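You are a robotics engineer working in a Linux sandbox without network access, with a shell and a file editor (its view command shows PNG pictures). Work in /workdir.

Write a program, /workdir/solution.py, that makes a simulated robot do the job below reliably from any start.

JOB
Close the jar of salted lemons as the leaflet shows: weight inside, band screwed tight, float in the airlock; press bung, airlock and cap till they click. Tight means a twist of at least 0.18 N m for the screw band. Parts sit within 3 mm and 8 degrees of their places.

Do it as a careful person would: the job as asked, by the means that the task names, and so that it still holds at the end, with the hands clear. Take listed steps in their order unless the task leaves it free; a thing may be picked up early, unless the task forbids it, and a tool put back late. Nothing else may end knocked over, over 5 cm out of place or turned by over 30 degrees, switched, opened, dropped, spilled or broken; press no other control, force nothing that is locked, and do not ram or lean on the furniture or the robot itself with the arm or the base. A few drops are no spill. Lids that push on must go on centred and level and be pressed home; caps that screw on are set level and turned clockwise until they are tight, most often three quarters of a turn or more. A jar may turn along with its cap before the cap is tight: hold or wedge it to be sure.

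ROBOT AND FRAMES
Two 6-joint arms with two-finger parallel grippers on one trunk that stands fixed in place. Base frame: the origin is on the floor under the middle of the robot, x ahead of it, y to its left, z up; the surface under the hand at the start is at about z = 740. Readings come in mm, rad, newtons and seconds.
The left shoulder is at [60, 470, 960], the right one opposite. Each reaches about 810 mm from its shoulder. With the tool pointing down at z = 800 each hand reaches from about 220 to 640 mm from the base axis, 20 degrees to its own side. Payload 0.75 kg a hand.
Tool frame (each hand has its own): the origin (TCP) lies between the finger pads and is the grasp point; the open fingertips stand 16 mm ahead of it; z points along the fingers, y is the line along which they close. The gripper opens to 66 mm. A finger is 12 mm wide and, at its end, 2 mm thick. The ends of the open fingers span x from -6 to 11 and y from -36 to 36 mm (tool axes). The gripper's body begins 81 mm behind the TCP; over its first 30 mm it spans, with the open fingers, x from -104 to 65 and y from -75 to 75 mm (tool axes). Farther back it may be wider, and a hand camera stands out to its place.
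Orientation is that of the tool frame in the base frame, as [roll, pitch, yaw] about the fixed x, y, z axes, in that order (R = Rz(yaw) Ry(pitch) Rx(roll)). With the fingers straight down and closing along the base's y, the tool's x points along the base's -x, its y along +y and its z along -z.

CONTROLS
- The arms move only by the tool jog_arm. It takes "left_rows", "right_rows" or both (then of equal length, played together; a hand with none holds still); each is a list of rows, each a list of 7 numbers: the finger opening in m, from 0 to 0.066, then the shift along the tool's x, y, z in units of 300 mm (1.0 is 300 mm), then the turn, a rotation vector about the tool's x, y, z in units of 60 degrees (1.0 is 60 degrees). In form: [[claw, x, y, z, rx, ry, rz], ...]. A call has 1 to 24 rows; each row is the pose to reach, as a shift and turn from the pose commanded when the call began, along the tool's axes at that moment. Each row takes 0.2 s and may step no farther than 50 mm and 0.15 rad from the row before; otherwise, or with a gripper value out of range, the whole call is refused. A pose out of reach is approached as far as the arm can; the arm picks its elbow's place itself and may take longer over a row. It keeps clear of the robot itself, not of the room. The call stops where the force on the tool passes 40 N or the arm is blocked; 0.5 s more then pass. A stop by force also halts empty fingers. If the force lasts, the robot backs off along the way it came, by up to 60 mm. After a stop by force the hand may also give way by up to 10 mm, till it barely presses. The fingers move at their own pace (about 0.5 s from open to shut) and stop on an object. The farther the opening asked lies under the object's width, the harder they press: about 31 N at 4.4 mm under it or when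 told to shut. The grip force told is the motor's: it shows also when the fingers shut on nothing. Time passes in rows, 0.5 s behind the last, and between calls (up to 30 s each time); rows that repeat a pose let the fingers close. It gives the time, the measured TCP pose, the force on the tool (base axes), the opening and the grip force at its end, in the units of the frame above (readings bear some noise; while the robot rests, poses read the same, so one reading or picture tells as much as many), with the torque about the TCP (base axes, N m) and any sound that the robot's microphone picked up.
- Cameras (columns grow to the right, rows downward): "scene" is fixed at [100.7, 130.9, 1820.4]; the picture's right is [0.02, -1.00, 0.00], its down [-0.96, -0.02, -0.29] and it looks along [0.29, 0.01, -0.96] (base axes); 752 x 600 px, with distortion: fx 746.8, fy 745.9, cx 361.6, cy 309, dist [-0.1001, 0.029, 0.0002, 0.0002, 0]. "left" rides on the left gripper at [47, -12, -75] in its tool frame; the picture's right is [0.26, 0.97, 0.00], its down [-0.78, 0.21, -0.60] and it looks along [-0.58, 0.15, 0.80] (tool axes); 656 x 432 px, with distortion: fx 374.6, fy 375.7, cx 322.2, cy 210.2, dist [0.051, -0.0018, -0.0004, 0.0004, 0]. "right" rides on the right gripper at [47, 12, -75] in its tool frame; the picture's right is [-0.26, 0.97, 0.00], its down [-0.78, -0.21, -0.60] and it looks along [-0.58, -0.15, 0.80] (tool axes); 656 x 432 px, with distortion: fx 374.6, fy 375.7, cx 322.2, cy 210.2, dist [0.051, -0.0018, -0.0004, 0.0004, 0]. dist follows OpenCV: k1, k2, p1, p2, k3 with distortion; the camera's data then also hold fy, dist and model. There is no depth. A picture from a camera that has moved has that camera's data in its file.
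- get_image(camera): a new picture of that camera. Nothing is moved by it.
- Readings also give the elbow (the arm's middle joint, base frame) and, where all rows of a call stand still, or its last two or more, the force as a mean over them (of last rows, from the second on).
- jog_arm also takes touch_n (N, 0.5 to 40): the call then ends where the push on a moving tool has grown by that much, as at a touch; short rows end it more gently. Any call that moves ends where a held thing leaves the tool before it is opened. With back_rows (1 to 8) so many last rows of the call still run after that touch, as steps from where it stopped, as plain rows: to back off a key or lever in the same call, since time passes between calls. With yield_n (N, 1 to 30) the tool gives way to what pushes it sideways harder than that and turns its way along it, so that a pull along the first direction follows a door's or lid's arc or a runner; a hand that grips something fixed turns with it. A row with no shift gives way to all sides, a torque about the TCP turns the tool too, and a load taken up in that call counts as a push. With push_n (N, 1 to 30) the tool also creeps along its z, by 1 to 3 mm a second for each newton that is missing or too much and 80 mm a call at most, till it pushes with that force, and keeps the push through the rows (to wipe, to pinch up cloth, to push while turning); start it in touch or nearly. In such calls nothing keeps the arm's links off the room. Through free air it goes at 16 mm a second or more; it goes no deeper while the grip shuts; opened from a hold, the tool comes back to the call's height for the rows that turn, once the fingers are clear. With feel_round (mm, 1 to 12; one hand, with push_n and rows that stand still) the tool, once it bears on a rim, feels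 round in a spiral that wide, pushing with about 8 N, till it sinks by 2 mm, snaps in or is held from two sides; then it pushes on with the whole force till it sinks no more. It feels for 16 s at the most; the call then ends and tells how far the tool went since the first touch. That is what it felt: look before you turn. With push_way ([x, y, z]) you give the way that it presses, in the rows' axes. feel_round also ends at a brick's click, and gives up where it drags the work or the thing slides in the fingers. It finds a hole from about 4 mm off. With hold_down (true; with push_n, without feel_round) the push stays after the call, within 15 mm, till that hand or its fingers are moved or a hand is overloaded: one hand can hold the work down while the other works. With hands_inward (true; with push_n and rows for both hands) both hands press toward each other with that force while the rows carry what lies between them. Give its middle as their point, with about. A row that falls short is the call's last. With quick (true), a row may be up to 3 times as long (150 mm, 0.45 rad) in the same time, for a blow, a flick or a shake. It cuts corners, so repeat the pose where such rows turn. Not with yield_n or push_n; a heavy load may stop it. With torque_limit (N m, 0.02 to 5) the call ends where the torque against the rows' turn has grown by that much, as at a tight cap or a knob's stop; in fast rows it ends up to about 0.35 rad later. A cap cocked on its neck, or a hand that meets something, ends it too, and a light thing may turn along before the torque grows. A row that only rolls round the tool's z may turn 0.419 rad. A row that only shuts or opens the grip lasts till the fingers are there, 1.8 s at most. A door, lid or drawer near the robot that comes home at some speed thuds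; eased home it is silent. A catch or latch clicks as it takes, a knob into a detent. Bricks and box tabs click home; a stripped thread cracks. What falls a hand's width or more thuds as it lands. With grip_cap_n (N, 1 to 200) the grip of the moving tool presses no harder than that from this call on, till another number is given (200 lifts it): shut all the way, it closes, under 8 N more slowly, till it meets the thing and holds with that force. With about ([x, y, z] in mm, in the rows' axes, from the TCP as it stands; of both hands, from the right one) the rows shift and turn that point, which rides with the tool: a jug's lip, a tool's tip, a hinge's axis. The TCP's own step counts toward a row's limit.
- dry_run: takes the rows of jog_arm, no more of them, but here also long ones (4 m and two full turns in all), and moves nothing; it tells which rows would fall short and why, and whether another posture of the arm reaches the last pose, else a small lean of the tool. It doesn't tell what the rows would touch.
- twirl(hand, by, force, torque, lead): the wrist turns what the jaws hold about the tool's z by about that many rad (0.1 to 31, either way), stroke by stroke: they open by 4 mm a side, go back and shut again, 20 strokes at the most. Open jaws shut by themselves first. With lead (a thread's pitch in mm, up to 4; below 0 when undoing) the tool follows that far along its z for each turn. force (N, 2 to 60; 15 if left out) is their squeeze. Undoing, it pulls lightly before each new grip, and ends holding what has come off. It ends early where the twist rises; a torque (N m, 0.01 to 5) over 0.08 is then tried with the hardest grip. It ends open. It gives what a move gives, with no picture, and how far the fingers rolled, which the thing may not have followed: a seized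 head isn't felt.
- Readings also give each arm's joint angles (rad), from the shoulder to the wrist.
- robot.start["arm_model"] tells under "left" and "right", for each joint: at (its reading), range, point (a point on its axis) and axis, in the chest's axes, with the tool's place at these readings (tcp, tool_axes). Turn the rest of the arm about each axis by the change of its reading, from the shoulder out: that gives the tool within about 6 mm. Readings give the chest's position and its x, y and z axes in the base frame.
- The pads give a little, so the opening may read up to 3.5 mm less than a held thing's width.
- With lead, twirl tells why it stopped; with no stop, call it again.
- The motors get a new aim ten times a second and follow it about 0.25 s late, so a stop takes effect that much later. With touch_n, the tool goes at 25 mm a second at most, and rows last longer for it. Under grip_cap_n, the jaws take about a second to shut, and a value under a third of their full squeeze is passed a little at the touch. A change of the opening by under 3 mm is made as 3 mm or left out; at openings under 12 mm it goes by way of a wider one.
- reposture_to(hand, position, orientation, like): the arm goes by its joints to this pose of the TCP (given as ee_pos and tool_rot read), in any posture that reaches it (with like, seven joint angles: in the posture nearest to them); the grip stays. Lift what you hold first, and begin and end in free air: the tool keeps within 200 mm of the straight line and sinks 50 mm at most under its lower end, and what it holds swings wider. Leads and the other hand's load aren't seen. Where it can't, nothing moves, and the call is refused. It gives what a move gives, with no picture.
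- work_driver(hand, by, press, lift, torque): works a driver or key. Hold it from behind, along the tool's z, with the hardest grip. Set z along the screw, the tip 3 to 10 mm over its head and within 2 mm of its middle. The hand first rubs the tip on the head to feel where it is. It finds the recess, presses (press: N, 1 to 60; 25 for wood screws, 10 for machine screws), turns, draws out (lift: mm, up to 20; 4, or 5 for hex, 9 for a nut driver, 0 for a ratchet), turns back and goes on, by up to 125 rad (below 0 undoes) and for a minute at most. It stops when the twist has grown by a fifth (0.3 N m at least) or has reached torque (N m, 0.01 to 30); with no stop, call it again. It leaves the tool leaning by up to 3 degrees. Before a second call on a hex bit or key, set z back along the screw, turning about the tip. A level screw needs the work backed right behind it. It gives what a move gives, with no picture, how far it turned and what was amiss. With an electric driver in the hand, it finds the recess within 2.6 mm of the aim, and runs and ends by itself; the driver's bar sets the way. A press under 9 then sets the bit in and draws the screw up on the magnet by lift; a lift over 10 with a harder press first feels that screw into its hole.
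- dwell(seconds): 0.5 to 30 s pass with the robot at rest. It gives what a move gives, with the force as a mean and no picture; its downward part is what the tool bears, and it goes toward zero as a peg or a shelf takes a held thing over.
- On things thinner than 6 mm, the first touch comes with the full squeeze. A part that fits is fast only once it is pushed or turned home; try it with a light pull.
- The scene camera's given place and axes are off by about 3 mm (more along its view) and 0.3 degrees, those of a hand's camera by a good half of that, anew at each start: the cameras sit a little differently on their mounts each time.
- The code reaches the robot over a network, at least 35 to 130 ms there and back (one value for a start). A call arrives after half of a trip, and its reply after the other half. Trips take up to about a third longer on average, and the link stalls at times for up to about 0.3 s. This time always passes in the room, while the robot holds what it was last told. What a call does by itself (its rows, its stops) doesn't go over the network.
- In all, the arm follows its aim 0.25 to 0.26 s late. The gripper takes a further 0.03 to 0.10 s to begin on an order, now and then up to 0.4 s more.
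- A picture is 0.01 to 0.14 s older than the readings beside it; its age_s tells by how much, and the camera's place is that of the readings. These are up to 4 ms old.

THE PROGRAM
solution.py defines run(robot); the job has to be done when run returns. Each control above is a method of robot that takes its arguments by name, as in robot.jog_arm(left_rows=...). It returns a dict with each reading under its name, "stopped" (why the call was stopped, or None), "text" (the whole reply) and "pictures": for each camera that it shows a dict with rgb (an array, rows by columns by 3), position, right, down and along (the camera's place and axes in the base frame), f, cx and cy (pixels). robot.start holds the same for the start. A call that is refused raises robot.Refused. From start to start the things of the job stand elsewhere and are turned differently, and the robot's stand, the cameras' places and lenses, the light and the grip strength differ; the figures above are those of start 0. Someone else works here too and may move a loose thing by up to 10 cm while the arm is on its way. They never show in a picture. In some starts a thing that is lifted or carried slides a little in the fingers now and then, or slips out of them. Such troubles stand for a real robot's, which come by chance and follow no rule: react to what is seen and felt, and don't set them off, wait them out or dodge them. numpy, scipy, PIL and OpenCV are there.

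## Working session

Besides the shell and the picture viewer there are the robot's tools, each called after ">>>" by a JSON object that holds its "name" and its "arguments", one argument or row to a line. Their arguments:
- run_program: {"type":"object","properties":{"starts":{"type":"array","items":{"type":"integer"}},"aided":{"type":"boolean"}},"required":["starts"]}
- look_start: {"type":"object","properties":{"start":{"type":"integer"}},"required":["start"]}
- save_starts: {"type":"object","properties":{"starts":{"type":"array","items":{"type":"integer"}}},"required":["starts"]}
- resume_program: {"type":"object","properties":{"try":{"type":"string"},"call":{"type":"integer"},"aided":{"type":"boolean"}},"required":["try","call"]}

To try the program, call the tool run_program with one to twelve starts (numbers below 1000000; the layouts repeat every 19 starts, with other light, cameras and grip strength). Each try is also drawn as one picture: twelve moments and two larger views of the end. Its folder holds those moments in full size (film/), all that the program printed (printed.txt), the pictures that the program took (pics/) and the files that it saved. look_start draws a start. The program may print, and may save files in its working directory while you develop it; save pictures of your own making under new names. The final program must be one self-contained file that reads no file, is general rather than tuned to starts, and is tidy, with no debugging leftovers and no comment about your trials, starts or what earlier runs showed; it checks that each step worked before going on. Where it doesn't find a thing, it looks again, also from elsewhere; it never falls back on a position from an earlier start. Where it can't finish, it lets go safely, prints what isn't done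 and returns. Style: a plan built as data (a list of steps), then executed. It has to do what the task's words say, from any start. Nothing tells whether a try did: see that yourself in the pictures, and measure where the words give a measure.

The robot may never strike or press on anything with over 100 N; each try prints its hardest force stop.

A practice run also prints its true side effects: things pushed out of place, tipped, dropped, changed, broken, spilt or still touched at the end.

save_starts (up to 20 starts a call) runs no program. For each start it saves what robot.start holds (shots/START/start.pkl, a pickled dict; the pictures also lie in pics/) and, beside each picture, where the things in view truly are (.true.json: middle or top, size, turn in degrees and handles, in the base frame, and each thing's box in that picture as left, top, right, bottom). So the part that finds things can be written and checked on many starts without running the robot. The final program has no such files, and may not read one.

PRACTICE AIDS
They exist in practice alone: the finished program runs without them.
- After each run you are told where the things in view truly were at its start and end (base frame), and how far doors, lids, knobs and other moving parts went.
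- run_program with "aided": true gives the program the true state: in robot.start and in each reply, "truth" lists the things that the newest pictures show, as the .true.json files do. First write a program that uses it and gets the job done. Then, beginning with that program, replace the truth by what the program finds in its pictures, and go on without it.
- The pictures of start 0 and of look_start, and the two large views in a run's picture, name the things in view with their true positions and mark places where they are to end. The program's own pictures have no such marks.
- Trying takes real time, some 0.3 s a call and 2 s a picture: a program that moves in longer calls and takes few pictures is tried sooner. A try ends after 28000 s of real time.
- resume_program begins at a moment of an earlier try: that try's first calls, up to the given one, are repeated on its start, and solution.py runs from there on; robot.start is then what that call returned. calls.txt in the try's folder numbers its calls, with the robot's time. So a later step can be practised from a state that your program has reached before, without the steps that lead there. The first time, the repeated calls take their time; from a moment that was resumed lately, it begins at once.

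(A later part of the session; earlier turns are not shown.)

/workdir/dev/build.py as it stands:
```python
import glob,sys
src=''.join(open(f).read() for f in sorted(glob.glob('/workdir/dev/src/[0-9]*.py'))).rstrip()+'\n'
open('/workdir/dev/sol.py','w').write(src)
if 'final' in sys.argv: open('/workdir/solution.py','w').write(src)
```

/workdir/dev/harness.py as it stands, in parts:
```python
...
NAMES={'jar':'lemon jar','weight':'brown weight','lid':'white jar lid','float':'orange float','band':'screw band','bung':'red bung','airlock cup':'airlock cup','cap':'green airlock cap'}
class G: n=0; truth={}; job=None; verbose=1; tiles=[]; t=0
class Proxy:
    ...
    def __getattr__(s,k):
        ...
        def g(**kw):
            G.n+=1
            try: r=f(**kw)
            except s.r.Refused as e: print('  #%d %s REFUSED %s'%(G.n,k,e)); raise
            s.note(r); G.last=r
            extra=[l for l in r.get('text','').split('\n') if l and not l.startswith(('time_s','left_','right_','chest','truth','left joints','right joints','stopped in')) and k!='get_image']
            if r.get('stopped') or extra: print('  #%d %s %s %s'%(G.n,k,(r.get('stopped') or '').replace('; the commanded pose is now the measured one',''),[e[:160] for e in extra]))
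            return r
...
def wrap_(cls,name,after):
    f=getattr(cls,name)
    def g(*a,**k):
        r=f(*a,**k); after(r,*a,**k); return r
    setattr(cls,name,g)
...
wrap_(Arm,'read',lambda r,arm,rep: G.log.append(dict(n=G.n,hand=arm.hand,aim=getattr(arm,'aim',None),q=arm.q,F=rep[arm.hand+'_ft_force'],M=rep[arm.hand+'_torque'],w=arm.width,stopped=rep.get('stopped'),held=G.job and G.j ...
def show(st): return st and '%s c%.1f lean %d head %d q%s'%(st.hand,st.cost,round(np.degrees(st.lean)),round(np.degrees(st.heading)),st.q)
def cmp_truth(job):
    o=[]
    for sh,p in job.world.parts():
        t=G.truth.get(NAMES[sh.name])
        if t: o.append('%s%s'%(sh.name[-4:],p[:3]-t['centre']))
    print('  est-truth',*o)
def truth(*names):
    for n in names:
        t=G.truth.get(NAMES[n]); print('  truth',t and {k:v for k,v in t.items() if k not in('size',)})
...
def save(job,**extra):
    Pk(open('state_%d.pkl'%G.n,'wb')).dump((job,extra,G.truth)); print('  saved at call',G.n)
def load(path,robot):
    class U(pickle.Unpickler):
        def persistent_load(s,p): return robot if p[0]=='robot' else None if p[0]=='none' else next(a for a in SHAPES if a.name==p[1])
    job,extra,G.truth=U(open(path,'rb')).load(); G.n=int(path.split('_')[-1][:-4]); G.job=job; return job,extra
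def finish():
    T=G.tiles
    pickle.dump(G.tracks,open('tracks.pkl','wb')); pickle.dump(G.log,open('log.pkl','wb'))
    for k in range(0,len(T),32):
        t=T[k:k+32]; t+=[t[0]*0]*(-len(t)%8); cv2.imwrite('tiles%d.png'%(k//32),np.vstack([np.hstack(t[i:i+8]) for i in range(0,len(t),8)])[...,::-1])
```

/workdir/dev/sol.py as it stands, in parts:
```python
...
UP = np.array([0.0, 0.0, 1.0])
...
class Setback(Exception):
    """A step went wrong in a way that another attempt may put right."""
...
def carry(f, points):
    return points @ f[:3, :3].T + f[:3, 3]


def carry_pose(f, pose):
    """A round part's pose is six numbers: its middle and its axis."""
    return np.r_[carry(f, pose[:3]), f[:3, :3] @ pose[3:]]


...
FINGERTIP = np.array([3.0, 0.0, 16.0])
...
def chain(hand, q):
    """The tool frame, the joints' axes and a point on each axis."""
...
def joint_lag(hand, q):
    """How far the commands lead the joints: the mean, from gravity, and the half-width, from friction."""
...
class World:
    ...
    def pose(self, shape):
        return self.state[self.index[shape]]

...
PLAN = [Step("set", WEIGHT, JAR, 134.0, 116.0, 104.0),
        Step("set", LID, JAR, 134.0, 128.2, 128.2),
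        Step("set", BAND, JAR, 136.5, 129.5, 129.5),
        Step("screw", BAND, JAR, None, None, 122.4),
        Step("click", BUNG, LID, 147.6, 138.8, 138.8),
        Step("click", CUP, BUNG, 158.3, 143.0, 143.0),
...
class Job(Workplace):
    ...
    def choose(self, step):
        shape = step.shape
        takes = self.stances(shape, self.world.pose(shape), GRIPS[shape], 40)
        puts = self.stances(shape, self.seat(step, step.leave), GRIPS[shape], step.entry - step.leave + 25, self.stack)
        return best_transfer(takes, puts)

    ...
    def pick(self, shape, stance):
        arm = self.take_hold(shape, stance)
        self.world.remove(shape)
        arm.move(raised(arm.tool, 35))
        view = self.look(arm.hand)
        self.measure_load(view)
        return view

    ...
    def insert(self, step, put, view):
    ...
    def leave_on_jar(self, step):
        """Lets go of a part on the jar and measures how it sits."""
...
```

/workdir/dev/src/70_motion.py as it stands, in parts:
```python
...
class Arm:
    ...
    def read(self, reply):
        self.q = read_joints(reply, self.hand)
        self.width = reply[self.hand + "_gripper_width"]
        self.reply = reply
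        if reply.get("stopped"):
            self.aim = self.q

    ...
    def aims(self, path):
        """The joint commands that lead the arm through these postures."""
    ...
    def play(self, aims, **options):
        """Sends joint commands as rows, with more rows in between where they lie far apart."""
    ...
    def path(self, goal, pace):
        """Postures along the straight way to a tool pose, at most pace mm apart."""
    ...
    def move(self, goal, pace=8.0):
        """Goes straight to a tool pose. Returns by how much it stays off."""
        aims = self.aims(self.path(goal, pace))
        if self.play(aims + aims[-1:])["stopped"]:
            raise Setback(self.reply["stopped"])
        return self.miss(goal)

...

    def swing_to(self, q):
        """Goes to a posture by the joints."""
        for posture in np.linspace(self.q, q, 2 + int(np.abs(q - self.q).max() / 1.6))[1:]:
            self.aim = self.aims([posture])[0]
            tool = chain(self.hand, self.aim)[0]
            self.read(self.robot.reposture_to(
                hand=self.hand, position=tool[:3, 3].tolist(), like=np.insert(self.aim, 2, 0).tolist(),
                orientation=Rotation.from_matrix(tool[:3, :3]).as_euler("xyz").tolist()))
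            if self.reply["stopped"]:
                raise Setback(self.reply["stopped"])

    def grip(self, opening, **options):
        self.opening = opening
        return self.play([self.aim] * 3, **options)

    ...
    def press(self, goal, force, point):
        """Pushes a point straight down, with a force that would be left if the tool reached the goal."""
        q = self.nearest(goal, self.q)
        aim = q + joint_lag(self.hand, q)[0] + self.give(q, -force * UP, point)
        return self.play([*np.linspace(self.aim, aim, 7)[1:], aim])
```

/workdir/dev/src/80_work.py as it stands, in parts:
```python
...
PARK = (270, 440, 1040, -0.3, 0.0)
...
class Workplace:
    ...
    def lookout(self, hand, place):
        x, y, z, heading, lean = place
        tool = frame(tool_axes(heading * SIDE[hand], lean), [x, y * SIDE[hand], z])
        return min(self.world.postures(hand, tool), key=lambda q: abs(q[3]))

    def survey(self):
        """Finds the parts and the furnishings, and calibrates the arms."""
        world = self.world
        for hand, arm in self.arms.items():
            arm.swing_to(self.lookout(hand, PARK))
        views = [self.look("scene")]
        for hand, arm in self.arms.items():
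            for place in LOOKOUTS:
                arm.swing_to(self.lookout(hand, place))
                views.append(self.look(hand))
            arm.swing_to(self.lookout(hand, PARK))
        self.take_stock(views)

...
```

```bash
cd /workdir; head -22 runs/022_start22/printed.txt | cut -c1-220; python - <<'E'
import pickle,numpy as np
np.set_printoptions(precision=2,suppress=True)
for e in pickle.load(open('runs/022_start22/log.pkl','rb'))[-3:]: print(e['n'],e['q'])
E
```

```text
  #227 see bung q0.82 sh1.00 d(tool) [ 0.  -0.1 -0.3] tilt [ 0.1 -0.  -0. ] rng 124
  #227 see band q0.62 sh0.70 d(tool) [ 0.2 -0.1 -0.4] tilt [-0.3 -0.2  0. ] rng 141
top8 #231 pos [ 2.4 -4.   0.7] F [ 3.8 -4.7  8.3] [[366.0, 4.0, 891.0], [366.0, 3.0, 807.0]]
top14 #233 pos [ 2.4 -3.8  0.6] F [ 1.8 -2.7 12.8] [[366.0, 4.0, 891.0], [366.0, 3.0, 807.0]]
top20 #235 pos [ 2.1 -3.3  0.2] F [-5.2  7.2 14.2] [[366.0, 4.0, 890.0], [366.0, 3.0, 807.0]]
  #237 jog_arm  ['heard: snap']
top26 #237 pos [ 2.4 -3.6 -0.6] F [ 4.9 -7.7 25.5] [[366.0, 4.0, 890.0], [366.0, 3.0, 807.0]]
  #239 jog_arm stopped in row 7 (left hand): the force on the tool passed its limit at 40 N (the readings are from after the stop) ['stops so far: 1, the hardest at 40 N']
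top32 #239 pos [ 2.3 -3.7 -0.5] F [ 3.2 -4.3  2.9] [[366.0, 4.0, 890.0], [366.0, 3.0, 807.0]]
  #241 jog_arm  ['stops so far: 1, the hardest at 40 N']
  #242 jog_arm  ['stops so far: 1, the hardest at 40 N']
  #243 see bung q0.81 sh0.76 d(tool) [0.6 0.  1. ] tilt [-0.1  0.   0. ] rng 140
  #243 see band q0.76 sh0.51 d(tool) [-0.3  0.1 -0.2] tilt [-2.   0.7  0.4] rng 156
[ 0.2  0.5 -1.4 -0.   0.  -0. ]
  est-truth jar[ 4.1 -0.4 -0. ] cap[ 5.  -1.3  0.5] loat[ 3.5 -0.5  0. ]  cup[ 2.7  0.1 -0.9] ight[ 3.7 -1.2  0.5] lid[ 4.2 -1.5  0.4] band[ 4.2 -0.3 -0.7] bung[ 4.4 -0.9 -1.2]
  saved at call 243
airlock cup left c0.0 lean 90 head 350 q[0.7 0.4 2.1 0.3 0.5 0.5] | left c0.0 lean 90 head 300 q[ 0.9  0.6  2.1 -0.1 -1.1  0.1]
  #244 jog_arm  ['stops so far: 1, the hardest at 40 N']
  #245 reposture_to  ['stops so far: 1, the hardest at 40 N']
  #246 reposture_to  ['stops so far: 1, the hardest at 40 N']
  #247 jog_arm  ['stops so far: 1, the hardest at 40 N']
  #248 see airlock cup q0.41 sh0.95 d(tool) [-0.2 -0.4 -0.4] tilt [ 0.   0.1 -1.2] rng 126
252 [0.68 0.44 2.08 0.25 0.53 0.56]
253 [0.68 0.44 2.08 0.26 0.52 0.55]
254 [0.68 0.35 2.07 0.22 0.62 0.59]
```

```bash
cd /workdir; python - <<'E'
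p='/workdir/dev/src/70_motion.py'; s=open(p).read()
a=s.index("    def swing_to("); b=s.index("    def grip(")
s=s[:a]+'''    def reposture(self, q):
        """Lets the robot find its own way to a posture."""
        aim = self.aims([q])[0]
        tool = chain(self.hand, aim)[0]
        reply = self.robot.reposture_to(
            hand=self.hand, position=tool[:3, 3].tolist(), like=np.insert(aim, 2, 0).tolist(),
            orientation=Rotation.from_matrix(tool[:3, :3]).as_euler("xyz").tolist())
        self.aim = aim
        self.read(reply)

    def swing_to(self, q):
        """Goes to a posture with all joints moving evenly."""
        if self.play(self.aims([q]) * 2)["stopped"]:
            raise Setback(self.reply["stopped"])
        if np.abs(self.q - q).max() > 0.05:
            self.reposture(q)

'''+s[b:]
open(p,'w').write(s)
p='/workdir/dev/src/80_work.py'; s=open(p).read()
s=s.replace('''        world = self.world
        for hand, arm in self.arms.items():
            arm.swing_to(self.lookout(hand, PARK))
        views''','''        for hand, arm in self.arms.items():
            arm.reposture(self.lookout(hand, PARK))
        views''')
open(p,'w').write(s)
p='/workdir/dev/harness.py'; s=open(p).read()
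s=s.replace("'stopped in'))","'stopped in','stops so far'))")
s=s.replace("def show(st)","wrap_(Arm,'reposture',lambda r,arm,q: G.n>2 and print('  #%d REPOSTURE'%G.n,q,G.log[-2]['q']))\ndef show(st)")
open(p,'w').write(s)
E
python dev/build.py; cat > solution.py <<'E'
import sys; sys.path.insert(0,'/workdir/dev')
from harness import *
def run(robot):
    robot=Proxy(robot); G.verbose=1
    try:
        job,ex=load('/workdir/runs/022_start22/state_243.pkl',robot)
        def st(lab,arm,pose,names):
            p=carry_pose(arm.tool,job.load.pose) if job.load else carry(arm.tool,FINGERTIP); r=arm.reply; h=arm.hand
            print(lab,'#%d'%G.n,'pos',p[:3]-pose[:3],'F',np.array(r[h+'_ft_force']),end=' ')
            robot.get_image(camera=h); print([G.truth[NAMES[n]]['centre'] for n in names])
        for step in PLAN[5:6]:
            cost,take,put=job.choose(step); print(step.shape.name,show(take),'|',show(put))
            view=job.pick(step.shape,take); arm=job.load.arm
            try: goal=job.insert(step,put,view)
            except Setback as e: print(e); break
            seat=job.seat(step,step.seat); names=(step.shape.name,'jar')
            st('in',arm,seat,names); save(job,put=put); G.verbose=1
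            arm.move(goal,3); st('goal',arm,seat,names)
            for f in (8,14,20,26,32):
                r=arm.press(arm.tool,f,seat[:3]); st('press%d'%f,arm,seat,names)
                if 'snap' in r['text']: break
            print('  left',job.leave_on_jar(step)); cmp_truth(job)
        save(job)
    finally: finish()
E
```

```text
(no output)
```

>>> {"name": "resume_program", "arguments": {
  "try": "022_start22",
  "call": 243,
  "aided": true
}}

```text
start 22: the program crashed; ended at 315 s after 13 calls; force stops 1, the hardest at 40 N; side effects: none; picture: runs/023_start22/film.png
truly, at the start (base frame, mm): lemon jar middle [368.0, 1.0, 807.0], turned 124.0 degrees; brown weight middle [421.0, 395.0, 751.0], turned 25.0 degrees; white jar lid middle [484.0, 59.0, 750.0], turned 43.0 degrees; orange float middle [344.0, 103.0, 756.0], turned -117.0 degrees; screw band middle [600.0, -219.0, 749.0], turned 96.0 degrees; red bung middle [351.0, 321.0, 750.0], turned -52.0 degrees; airlock cup middle [334.0, 207.0, 756.0], turned 1.0 degrees; green airlock cap middle [297.0, -128.0, 746.0], turned 76.0 degrees; airlock drainer middle [480.0, 280.0, 754.0], turned -90.0 degrees; leaflet middle [651.0, 68.0, 873.0], turned -91.0 degrees; salt mill middle [690.0, 370.0, 830.0], turned -90.0 degrees
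truly, at the end (base frame, mm): lemon jar middle [366.0, 3.0, 807.0], turned 123.0 degrees; brown weight middle [365.0, 4.0, 855.0], turned -15.0 degrees; white jar lid middle [366.0, 4.0, 879.0], turned 45.0 degrees; orange float middle [344.0, 103.0, 756.0], turned -117.0 degrees; screw band middle [366.0, 3.0, 872.0], turned -72.0 degrees; airlock cup middle [334.0, 207.0, 756.0], turned 1.0 degrees; green airlock cap middle [297.0, -128.0, 746.0], turned 76.0 degrees; airlock drainer middle [480.0, 280.0, 754.0], turned -90.0 degrees; leaflet middle [651.0, 68.0, 873.0], turned -91.0 degrees; salt mill middle [690.0, 370.0, 830.0], turned -90.0 degrees; green pizza box lid flap middle [280.0, -695.0, 741.0], turned to 0.0 degrees (shut 90.0, open 0.0)
truly, parts that move: green pizza box lid flap turns from 90 (shut) to 0 (open) degrees: 0 at the start, 0 to 0 on the way, 0 at the end
airlock cup left c0.0 lean 90 head 350 q[0.7 0.4 2.1 0.3 0.5 0.5] | left c0.0 lean 90 head 300 q[ 0.9  0.6  2.1 -0.1 -1.1  0.1]
  #248 see airlock cup q0.42 sh0.94 d(tool) [-0.4 -0.9 -0.3] tilt [ 0.  -1.  -0.9] rng 129
Traceback (most recent call last):
  File "solution.py", line 13, in run
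    view=job.pick(step.shape,take); arm=job.load.arm
  File "/workdir/dev/sol.py", line 1233, in pick
    arm = self.take_hold(shape, stance)
  File "/workdir/dev/sol.py", line 1224, in take_hold
    raise Setback("the fingers are in touch with something")
sol.Setback: the fingers are in touch with something
```

```bash
cd /workdir; cat > dev/t7.py <<'E'
import sys,pickle; sys.path.insert(0,'/workdir/dev')
from sol import *
np.set_printoptions(precision=2,suppress=True,linewidth=200)
def loads(hand,q):
    tool, axes, points = chain(hand, q)
    masses = [(1, 0.8, (points[1] + points[2]) / 2), (2, 1.0, 0.55 * points[2] + 0.45 * points[3]),(5, 1.0, carry(tool, np.array([-15.0, 0.0, -120.0])))]
    return np.array([9.81e-3 * sum(kg * axes[j] @ np.cross(UP, at - points[j]) for last, kg, at in masses if last >= j) for j in range(6)])
sets={}
for r in ('017_start20','017_start26'):
    L=pickle.load(open('runs/%s/lag.pkl'%r,'rb')); sets[r]=[('left',e['q']-a['q'],e['aim']-e['q'],e['q'],e['kind']) for a,e in zip(L,L[1:]) if e['kind']!='hold']
for r in ('018_start22','016_start19'):
    L=pickle.load(open('runs/%s/log.pkl'%r,'rb'))[:130 if '18' in r else 95]; last={}; o=sets[r]=[]
    for e in L:
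        h=e['hand']
        if h in last and e['aim'] is not None and not e['stopped']: o.append((h,e['q']-last[h],e['aim']-e['q'],e['q'],'x'))
        last[h]=e['q']
for name,S in sets.items():
  print(name,len(S))
  for j in range(6):
    R=[(np.sign(d[j]),loads(h,q)[j],lag[j]*1000,abs(d[j])>.05) for h,d,lag,q,k in S if abs(d[j])>.004]
    s,l,y,big=np.array(R).T; A=np.c_[np.ones(len(s)),l,s,s*abs(l),s*big]
    if j in(0,5): A[:,[1,3]]=0
    c=np.linalg.lstsq(A,y,rcond=None)[0]; print('  ',j,len(s),'c0,grav,half,half*load,big',c,'res %.1f'%np.std(y-A@c),'load range %.1f %.1f'%(l.min(),l.max()))
E
python dev/t7.py; python - <<'E'
import pickle,numpy as np,sys
sys.path.insert(0,'/workdir/dev'); from sol import *
np.set_printoptions(precision=1,suppress=True)
L=pickle.load(open('runs/023_start22/log.pkl','rb'))
for e in L[-9:]: print(e['n'],chain('left',e['q'])[0][:3,3],1000*(e['aim']-e['q']-joint_lag('left',e['q'])[0]),e['F'])
E
```

```text
017_start20 97
   0 33 c0,grav,half,half*load,big [1.1  0.   0.99 0.   2.29] res 3.9 load range 0.0 0.0
   1 63 c0,grav,half,half*load,big [-1.12 -2.23  3.97  1.15  1.2 ] res 2.0 load range -0.6 8.0
   2 84 c0,grav,half,half*load,big [ 2.2  -2.19  9.05 -0.48  2.4 ] res 2.6 load range 3.3 4.7
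   3 48 c0,grav,half,half*load,big [  0.52 -10.97  -1.36   5.68   2.06] res 4.4 load range -0.7 0.7
   4 78 c0,grav,half,half*load,big [-0.63 -6.35  3.32  1.9   2.16] res 3.6 load range -0.6 0.4
   5 65 c0,grav,half,half*load,big [0.32 0.   1.55 0.   1.55] res 4.9 load range -0.0 0.0
017_start26 97
   0 34 c0,grav,half,half*load,big [0.25 0.   2.12 0.   0.61] res 1.3 load range 0.0 0.0
   1 61 c0,grav,half,half*load,big [-1.26 -2.32  3.    1.17  1.9 ] res 1.8 load range 1.4 8.9
   2 89 c0,grav,half,half*load,big [  5.51  -2.72 -10.17   3.86   2.18] res 2.9 load range 3.8 4.7
   3 42 c0,grav,half,half*load,big [  0.52 -11.31   2.41   0.09   3.35] res 3.4 load range -0.4 0.7
   4 80 c0,grav,half,half*load,big [-0.65 -6.05  1.82  3.42  3.16] res 2.9 load range -0.3 0.5
   5 71 c0,grav,half,half*load,big [0.94 0.   2.12 0.   2.23] res 4.4 load range -0.0 0.0
018_start22 128
   0 40 c0,grav,half,half*load,big [-0.5   0.    0.81  0.   -0.34] res 2.8 load range 0.0 0.0
   1 79 c0,grav,half,half*load,big [-3.94 -1.75  2.67  1.14  1.66] res 7.5 load range 2.2 10.6
   2 96 c0,grav,half,half*load,big [-3.81 -0.44 10.15 -1.23  1.74] res 5.3 load range 2.8 4.6
   3 55 c0,grav,half,half*load,big [-0.36 -1.51  0.67  0.62  1.21] res 2.2 load range -0.2 0.2
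   4 95 c0,grav,half,half*load,big [-0.54 -7.93  3.09 -5.42  1.07] res 4.1 load range -0.2 0.4
   5 62 c0,grav,half,half*load,big [0.44 0.   0.21 0.   3.63] res 3.0 load range -0.0 0.0
016_start19 93
   0 33 c0,grav,half,half*load,big [-0.08  0.    3.22  0.   -2.81] res 2.8 load range 0.0 0.0
   1 73 c0,grav,half,half*load,big [ 0.47 -2.47  3.38  1.17  1.3 ] res 2.2 load range 2.2 11.1
   2 72 c0,grav,half,half*load,big [-7.53  0.5   2.32  0.48  3.82] res 4.4 load range 3.0 4.8
   3 53 c0,grav,half,half*load,big [ 0.34  9.56 -0.27 -3.75  2.81] res 3.9 load range -0.3 0.1
   4 79 c0,grav,half,half*load,big [-1.13 -6.28  4.36 -3.42  0.9 ] res 4.5 load range -0.5 0.5
   5 64 c0,grav,half,half*load,big [ 0.83  0.   -1.07  0.    5.37] res 5.0 load range -0.0 0.0
247 [344.  207.9 802.2] [ -2.3  24.6   4.7 -15.    8.4   9.7] [-0.2, -1.1, 5.2]
249 [343.8 205.6 794.4] [ -0.6  19.1  12.4 -11.7   6.2   4.8] [0.9, 0.0, 4.1]
250 [342.1 207.1 793.3] [ -4.9  18.9  13.3 -11.5  10.6   4.2] [-0.1, -0.3, 2.2]
251 [341.9 207.3 793.2] [ -6.5  18.9  12.5 -11.6  10.5   4.1] [2.6, -2.8, 1.0]
252 [341.7 207.4 793.1] [ -6.6  18.8  12.3 -11.6  10.5   4.1] [2.5, -2.8, 0.0]
253 [341.7 207.5 793. ] [ -6.5  18.6  12.  -11.5  10.5   4.2] [2.2, -2.1, -0.1]
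254 [341.8 208.2 792.9] [ -4.6  18.5  12.  -11.6   8.4   4.1] [1.7, -1.6, -0.1]
255 [342.1 207.7 775. ] [ -0.9  26.7   7.8 -23.    3.7  20.8] [2.9, -1.4, 4.2]
256 [343.4 206.5 772.5] [  2.9  29.5  -7.6 -19.7   3.7  14.6] [-6.8, 6.1, 5.1]
```

```bash
cd /workdir && wc -l dev/src/*.py dev/*.py && cat dev/src/00_head.py dev/src/10_geom.py dev/src/20_arm.py dev/src/30_parts.py
```

```text
    23 dev/src/00_head.py
    78 dev/src/10_geom.py
    73 dev/src/20_arm.py
   128 dev/src/30_parts.py
   216 dev/src/40_vision.py
   140 dev/src/50_world.py
    56 dev/src/55_stock.py
    81 dev/src/60_room.py
   158 dev/src/70_motion.py
    51 dev/src/75_grasp.py
   158 dev/src/80_work.py
   211 dev/src/85_job.py
   106 dev/ba.py
     4 dev/build.py
     7 dev/data.py
    17 dev/dv.py
    74 dev/harness.py
    52 dev/kin.py
    30 dev/mv.py
     7 dev/sheet.py
  1371 dev/sol.py
    10 dev/t2.py
    14 dev/t3.py
    32 dev/t4.py
    17 dev/t5.py
     8 dev/t6.py
    23 dev/t7.py
    13 dev/t_search.py
    17 dev/t_stock.py
   157 dev/vis.py
  3332 total
"""Closes the jar of salted lemons: weight, lid, screw band, bung, airlock cup, float and cap.

The parts are found by colour and measured by fitting their outlines in the pictures. The same
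measurements calibrate the arms. Lengths are in mm, angles in rad and forces in N.
"""
from collections import namedtuple
from copy import copy
from itertools import product

import cv2
import numpy as np
from scipy import ndimage
from scipy.spatial.transform import Rotation

TABLE = 740.0
UP = np.array([0.0, 0.0, 1.0])
SIDE = {"left": 1.0, "right": -1.0}


class Setback(Exception):
    """A step went wrong in a way that another attempt may put right."""


# ---------------------------------------------------------------- geometry

def turn(vector):
    return cv2.Rodrigues(np.asarray(vector, float))[0]


def turn_vector(matrix):
    return Rotation.from_matrix(matrix).as_rotvec()


def turn_y(angle):
    c, s = np.cos(angle), np.sin(angle)
    return np.array([[c, 0, s], [0, 1, 0], [-s, 0, c]])


def turn_z(angle):
    c, s = np.cos(angle), np.sin(angle)
    return np.array([[c, -s, 0], [s, c, 0], [0, 0, 1]])


def frame(axes=np.eye(3), origin=(0, 0, 0)):
    result = np.eye(4)
    result[:3, :3], result[:3, 3] = axes, origin
    return result


def inverse(f):
    return frame(f[:3, :3].T, -f[:3, :3].T @ f[:3, 3])


def swing(vector, pivot, shift=0.0):
    """The motion that turns by a rotation vector about a pivot and then shifts."""
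    axes = turn(vector)
    return frame(axes, pivot - axes @ pivot + shift)


def raised(f, height):
    return frame(origin=height * UP) @ f


def carry(f, points):
    return points @ f[:3, :3].T + f[:3, 3]


def carry_pose(f, pose):
    """A round part's pose is six numbers: its middle and its axis."""
    return np.r_[carry(f, pose[:3]), f[:3, :3] @ pose[3:]]


def unit(vector):
    return vector / (np.linalg.norm(vector, axis=-1, keepdims=True) + 1e-12)


def wrap(angle):
    return (angle + np.pi) % (2 * np.pi) - np.pi


def ramp(value):
    return np.clip(value, 0, 1)


def passes(eye, rays, solid):
    """Which rays from the eye miss a convex solid, given as rows (a, b, c, d) with a x + b y + c z <= d."""
    rate = rays @ solid[:, :3].T + 1e-9
    cut = (solid[:, 3] - solid[:, :3] @ eye) / rate
    return np.where(rate < 0, cut, 0).max(-1) >= np.where(rate > 0, cut, 1).min(-1)


def spread(position, tilt):
    """Covariance of a pose with these standard deviations."""
    return np.diag([position ** 2] * 3 + [tilt ** 2] * 3).astype(float)


def tool_axes(heading, lean):
    """Fingers down and leaning towards the heading; a positive lean has the camera underneath."""
    return turn_z(heading) @ turn_y(np.pi - lean)


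# ---------------------------------------------------------------- the arms

UPPER_ARM, ELBOW_BEND, FOREARM, HAND = np.hypot(60, 300), np.arctan2(60, 300), 300.0, 199.7
JOINT_LOW = np.array([-3.054, -1.815, 0.035, -3.054, -1.833, -3.054])
JOINT_HIGH = np.array([3.054, 1.222, 3.107, 3.054, 2.199, 3.054])
STIFFNESS = np.array([70.0, 265.0, 227.0, 58.0, 75.0, 20.0])  # N m per rad
FINGERTIP = np.array([3.0, 0.0, 16.0])
OPEN = 66.0


def shoulder(hand):
    return np.array([60.0, 470.0 * SIDE[hand], 960.0])


def chain(hand, q):
    """The tool frame, the joints' axes and a point on each axis."""
    sign = -SIDE[hand]
    base = turn_z(sign * q[0])
    root = shoulder(hand)
    elbow = root + base @ turn_y(q[1] + ELBOW_BEND)[:, 2] * UPPER_ARM
    fore = base @ turn_y(q[1] + q[2])
    wrist = elbow + fore[:, 2] * FOREARM
    rolled = fore @ turn_z(sign * q[3])
    tool = rolled @ turn_y(q[4]) @ turn_z(sign * q[5])
    axes = np.array([sign * UP, base[:, 1], base[:, 1], sign * fore[:, 2], rolled[:, 1], sign * tool[:, 2]])
    return frame(tool, wrist + tool[:, 2] * HAND), axes, np.array([root, root, elbow, wrist, wrist, wrist])


def jacobian(hand, q):
    tool, axes, points = chain(hand, q)
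    return np.vstack([np.cross(axes, tool[:3, 3] - points).T, axes.T])


def postures(hand, tool):
    """The joint angles, for both ways of bending the wrist, that put the tool there."""
    sign = -SIDE[hand]
    wrist = tool[:3, 3] - HAND * tool[:3, 2] - shoulder(hand)
    cosine = (wrist @ wrist - UPPER_ARM ** 2 - FOREARM ** 2) / (2 * UPPER_ARM * FOREARM)
    if abs(cosine) > 1:
        return []
    heading, bend = np.arctan2(wrist[1], wrist[0]), np.arccos(cosine)
    rise = (np.arctan2(np.hypot(wrist[0], wrist[1]), wrist[2])
            - np.arctan2(FOREARM * np.sin(bend), UPPER_ARM + FOREARM * cosine))
    m = (turn_z(heading) @ turn_y(rise + bend)).T @ tool[:3, :3]
    arm = [sign * heading, rise - ELBOW_BEND, bend + ELBOW_BEND]
    a, b, c = np.arctan2(m[1, 2], m[0, 2]), np.arccos(np.clip(m[2, 2], -1, 1)), np.arctan2(m[2, 1], -m[2, 0])
    return [np.array(arm + [sign * a, b, sign * c]),
            np.array(arm + [wrap(sign * a + np.pi), -b, wrap(sign * c + np.pi)])]


def read_joints(reply, hand):
    """The joint angles, refined by the finer reading of the tool's pose."""
    q = np.delete(reply[hand + "_joint angles"], 2)
    tool = chain(hand, q)[0]
    axes = Rotation.from_euler("xyz", reply[hand + "_tool_rot"]).as_matrix()
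    weight = 1 / np.array([0.2] * 3 + [0.0012] * 3)
    miss = np.r_[reply[hand + "_ee_pos"] - tool[:3, 3], turn_vector(axes @ tool[:3, :3].T)] * weight
    j = jacobian(hand, q) * weight[:, None]
    return q + np.linalg.solve(j.T @ j + np.eye(6) / 0.0006 ** 2, j.T @ miss)


def joint_lag(hand, q):
    """How far the commands lead the joints: the mean, from gravity, and the half-width, from friction."""
    tool, axes, points = chain(hand, q)
    masses = [(1, 0.8, (points[1] + points[2]) / 2), (2, 1.0, 0.55 * points[2] + 0.45 * points[3]),
              (5, 1.0, carry(tool, np.array([-15.0, 0.0, -120.0])))]
    load = [9.81e-3 * sum(kg * axes[j] @ np.cross(UP, at - points[j]) for last, kg, at in masses if last >= j)
            for j in (1, 2)]
    mean = np.array([0, -2.25 * load[0], -1.9 * load[1], 0, 0, 0])
    half = np.array([2.7, 5.6 + 0.95 * abs(load[0]), 8.0, 2.7, 2.7, 2.7])
    return mean / 1000, half / 1000


# ---------------------------------------------------------------- the parts

class Shape:
    """A round part, given in (radius, height) from its foot.

    The profile is its cross-section. Rings, walls and dark lines show as edges in a picture, and
    the painted stretch of the surface has its colour. The bulk is the room it takes up, as
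    cylinders (radius, from, to). It can rest on the table at these tilts (degrees), the usual one first.
    """

    def __init__(self, name, colour, profile, rings, walls, painted, rests=(0, 90, 180),
                 lines=(), bulk=None, clear=False):
        self.name, self.colour, self.rests, self.clear = name, colour, np.radians(rests), clear
        self.radius, self.height = np.max([*profile, *rings], axis=0)
        self.bulk = bulk or [(self.radius, 0, self.height)]
        middle = np.array([0, self.height / 2])
        self.profile = np.array(profile) - middle
        self.rings = np.array([*lines, *rings]) - middle
        self.lines, self.squash = len(lines), np.eye(3)
        self.walls = np.reshape(walls, (-1, 2, 2)) - middle
        self.size = np.hypot(self.radius, self.height / 2)
        section = np.zeros((int(self.height * 4) + 9, int(self.radius * 4) + 9), np.uint8)
        corners = [(r + 1 if r else -1, z + 1) for r, z in profile]
        cv2.fillPoly(section, [np.round(np.multiply(corners, 64)).astype(np.int32)], 1, shift=4)
        self.core = cv2.erode(section, np.ones((3, 3), np.uint8)).astype(bool)
        r, z = np.linspace(*(np.array(painted) - middle), 8).T
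        angle = np.arange(96) * 2.4
        self.paint = np.c_[np.tile(r, 12) * np.cos(angle), np.tile(r, 12) * np.sin(angle), np.tile(z, 12)]

    @staticmethod
    def facing(pose):
        """The part's frame, with its x axis towards the origin (the camera)."""
        side = unit(np.cross(pose[:3], pose[3:]) + 1e-9)
        return frame(np.c_[np.cross(side, pose[3:]), side, pose[3:]], pose[:3])

    def hides(self, pose, points):
        """Which points, in the camera's frame, lie behind the part."""
        rays, length = unit(points), np.linalg.norm(points, axis=1)
        nearest = rays @ pose[:3]
        hidden = (pose[:3] @ pose[:3] - nearest ** 2 < self.size ** 2) & (length > nearest - self.size)
        far = np.minimum(length - 0.8, nearest + self.size)[hidden, None]
        depth = far + np.minimum(nearest[hidden, None] - self.size - far, 0) * np.linspace(0, 1, 40) ** 1.5
        x, y, z = np.moveaxis(carry(inverse(self.facing(pose)), depth[..., None] * rays[hidden, None]), -1, 0)
        row = np.clip((z + self.height / 2 + 1) * 4 + 0.5, 0, self.core.shape[0] - 1).astype(int)
        column = np.clip((np.hypot(x, y) + 1) * 4 + 0.5, 0, self.core.shape[1] - 1).astype(int)
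        hidden[hidden] = self.core[row, column].any(axis=1)
        return hidden

    def edges(self, pose, spacing):
        """Points and tangents of the edges that face the camera, and the number of the edge of each."""
        own = self.facing(pose)
        eye = inverse(own)[:3, 3]
        rows = []
        for n, (r, z) in enumerate(self.rings):
            a = np.linspace(0, 2 * np.pi, int(np.clip(2 * np.pi * r / spacing, 12, 120)), endpoint=False)
            rows.append(np.c_[r * np.cos(a), r * np.sin(a), z + 0 * a, -np.sin(a), np.cos(a), 0 * a, n + 0 * a])
        for n, ((r0, z0), (r1, z1)) in enumerate(self.walls, len(self.rings)):
            slope = (r1 - r0) / (z1 - z0)
            cosine = (r0 + slope * (eye[2] - z0)) / max(eye[0], 1e-6)
            if abs(cosine) < 1:
                count = int(np.clip((z1 - z0) * unit(eye)[0] / spacing, 1, 40))
                z = z0 + (z1 - z0) * (np.arange(count) + 0.5) / count
                r = r0 + slope * (z - z0)
                for sine in np.sqrt(1 - cosine ** 2) * np.array([1, -1]):
                    along = np.tile([slope * cosine, slope * sine, 1, n], (count, 1))
                    rows.append(np.c_[r * cosine, r * sine, z, along])
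        rows = np.vstack(rows)
        points = carry(own, rows[:, :3])
        shown = ~self.hides(pose, points)
        return (pose[:3] + (points[shown] - pose[:3]) @ self.squash, rows[shown, 3:6] @ own[:3, :3].T @ self.squash,
                rows[shown, 6].astype(int))

    def squashed(self, direction, share):
        """The same part, squeezed to a share of its width in one direction."""
        other = copy(self)
        other.squash = np.eye(3) - (1 - share) * np.outer(direction, direction)
        return other

    def depth(self, tilt):
        """How far the part reaches under its middle when it's tilted this much."""
        return (self.profile @ [np.sin(tilt), -np.cos(tilt)]).max()

    def resting(self, x, y, tilt=0.0, heading=0.0):
        return np.r_[x, y, TABLE + self.depth(tilt), (turn_z(heading) @ turn_y(tilt))[:, 2]]

    def point(self, pose, height):
        """The point on the axis at this height over the foot."""
        return pose[:3] + pose[3:] * (height - self.height / 2)


JAR = Shape("jar", "yellow",
            [(0, 0), (46.8, 0), (46.8, 13.5), (45, 14.5), (44, 14.5), (44, 85), (21, 108), (0, 108)],
            rings=[(46.8, 0), (46.8, 13.5), (45, 14.5), (22.1, 111.6), (22.1, 133.8), (25.7, 133.8)],
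            walls=[[(46.8, 0), (46.8, 13.5)]], painted=[(30, 40), (15, 105)], rests=[0],
            bulk=[(47, 0, 98), (36, 98, 109), (27, 109, 134)])
WEIGHT = Shape("weight", "brown",
               [(0, 0), (19, 0), (20, 1), (20, 7), (8.1, 9), (6.9, 19.6), (5.9, 20.6), (0, 20.6)],
               rings=[(20, 7), (6.9, 19.6), (5.9, 20.6), (8.1, 9)], walls=[[(20, 1), (20, 7)]],
               painted=[(18, 7), (2, 11)], rests=[0, 136, 180])
LID = Shape("lid", "white",
            [(7.2, 0), (21, 0), (21, 5.6), (25.75, 5.6), (25.75, 7.8), (12.5, 8), (12.5, 19.2), (7.2, 19.2)],
            rings=[(25.75, 5.6), (25.75, 7.8), (12.5, 19.1), (7.2, 18.2)], walls=[[(12.5, 8), (12.5, 19)]],
            painted=[(19, 8), (11, 18)], rests=[0, 139, 180])
BAND = Shape("band", "gold",
             [(26.5, 0), (29.25, 0), (29.25, 15.7), (27.8, 17.5), (19.5, 17.5), (19.5, 16.5), (26.5, 16.5)],
             rings=[(29.25, 0), (29.2, 15.7), (27.8, 17.5), (19.5, 17.5)], walls=[[(29.25, 0), (29.25, 15.7)]],
             painted=[(28, 6), (22, 17)])
BUNG = Shape("bung", "red",
             [(4.1, 0), (6.5, 0), (7.1, 3), (7.1, 8.6), (11.5, 8.6), (11.5, 19.5), (4.1, 19.5)],
             rings=[(6.5, 0), (11.5, 8.6), (11.46, 19.5), (4.1, 18.5)],
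             walls=[[(11.46, 8.6), (11.46, 19.5)], [(7.1, 3), (7.1, 8.6)]], painted=[(10, 10), (8, 19)])
CUP = Shape("airlock cup", "white",
            [(0, 0), (2.5, 0), (3.9, 3), (3.9, 15.3), (15, 15.3), (15, 61.8), (0, 61.8)],
            rings=[(2.5, 0), (15, 15.3), (15, 61.8)], lines=[(15, 39)],
            walls=[[(15, 15.3), (15, 61.8)], [(3.9, 3), (3.9, 15.3)]], painted=[(11, 20), (11, 58)],
            rests=[90, 180], bulk=[(4, 0, 15), (15.5, 15, 62)], clear=True)
FLOAT = Shape("float", "orange", [(0, 0), (8.93, 0), (8.93, 30.9), (8, 32), (0, 32)],
              rings=[(8.93, 0), (8.93, 30.9)], walls=[[(8.93, 0), (8.93, 30.9)]], painted=[(7, 3), (6, 30)])
CAP = Shape("cap", "green", [(0, 0), (19.35, 0), (19.35, 12), (18.3, 13), (0, 13)],
            rings=[(19.35, 0), (19.3, 12.2)], walls=[[(19.35, 0), (19.35, 12)]], painted=[(18, 4), (4, 13)])
SHAPES = [JAR, BUNG, CAP, BAND, FLOAT, WEIGHT, LID, CUP]

# Hue and its spread in degrees, then the least and the most saturation.
COLOURS = {"red": (5, 9, 0.5, 2), "orange": (27, 8, 0.62, 2), "brown": (12, 15, 0.22, 0.68),
           "gold": (45, 11, 0.25, 2), "yellow": (52, 11, 0.35, 2), "green": (130, 28, 0.2, 2),
           "wood": (32, 9, 0.25, 0.7), "table": (210, 25, 0.11, 2)}
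```

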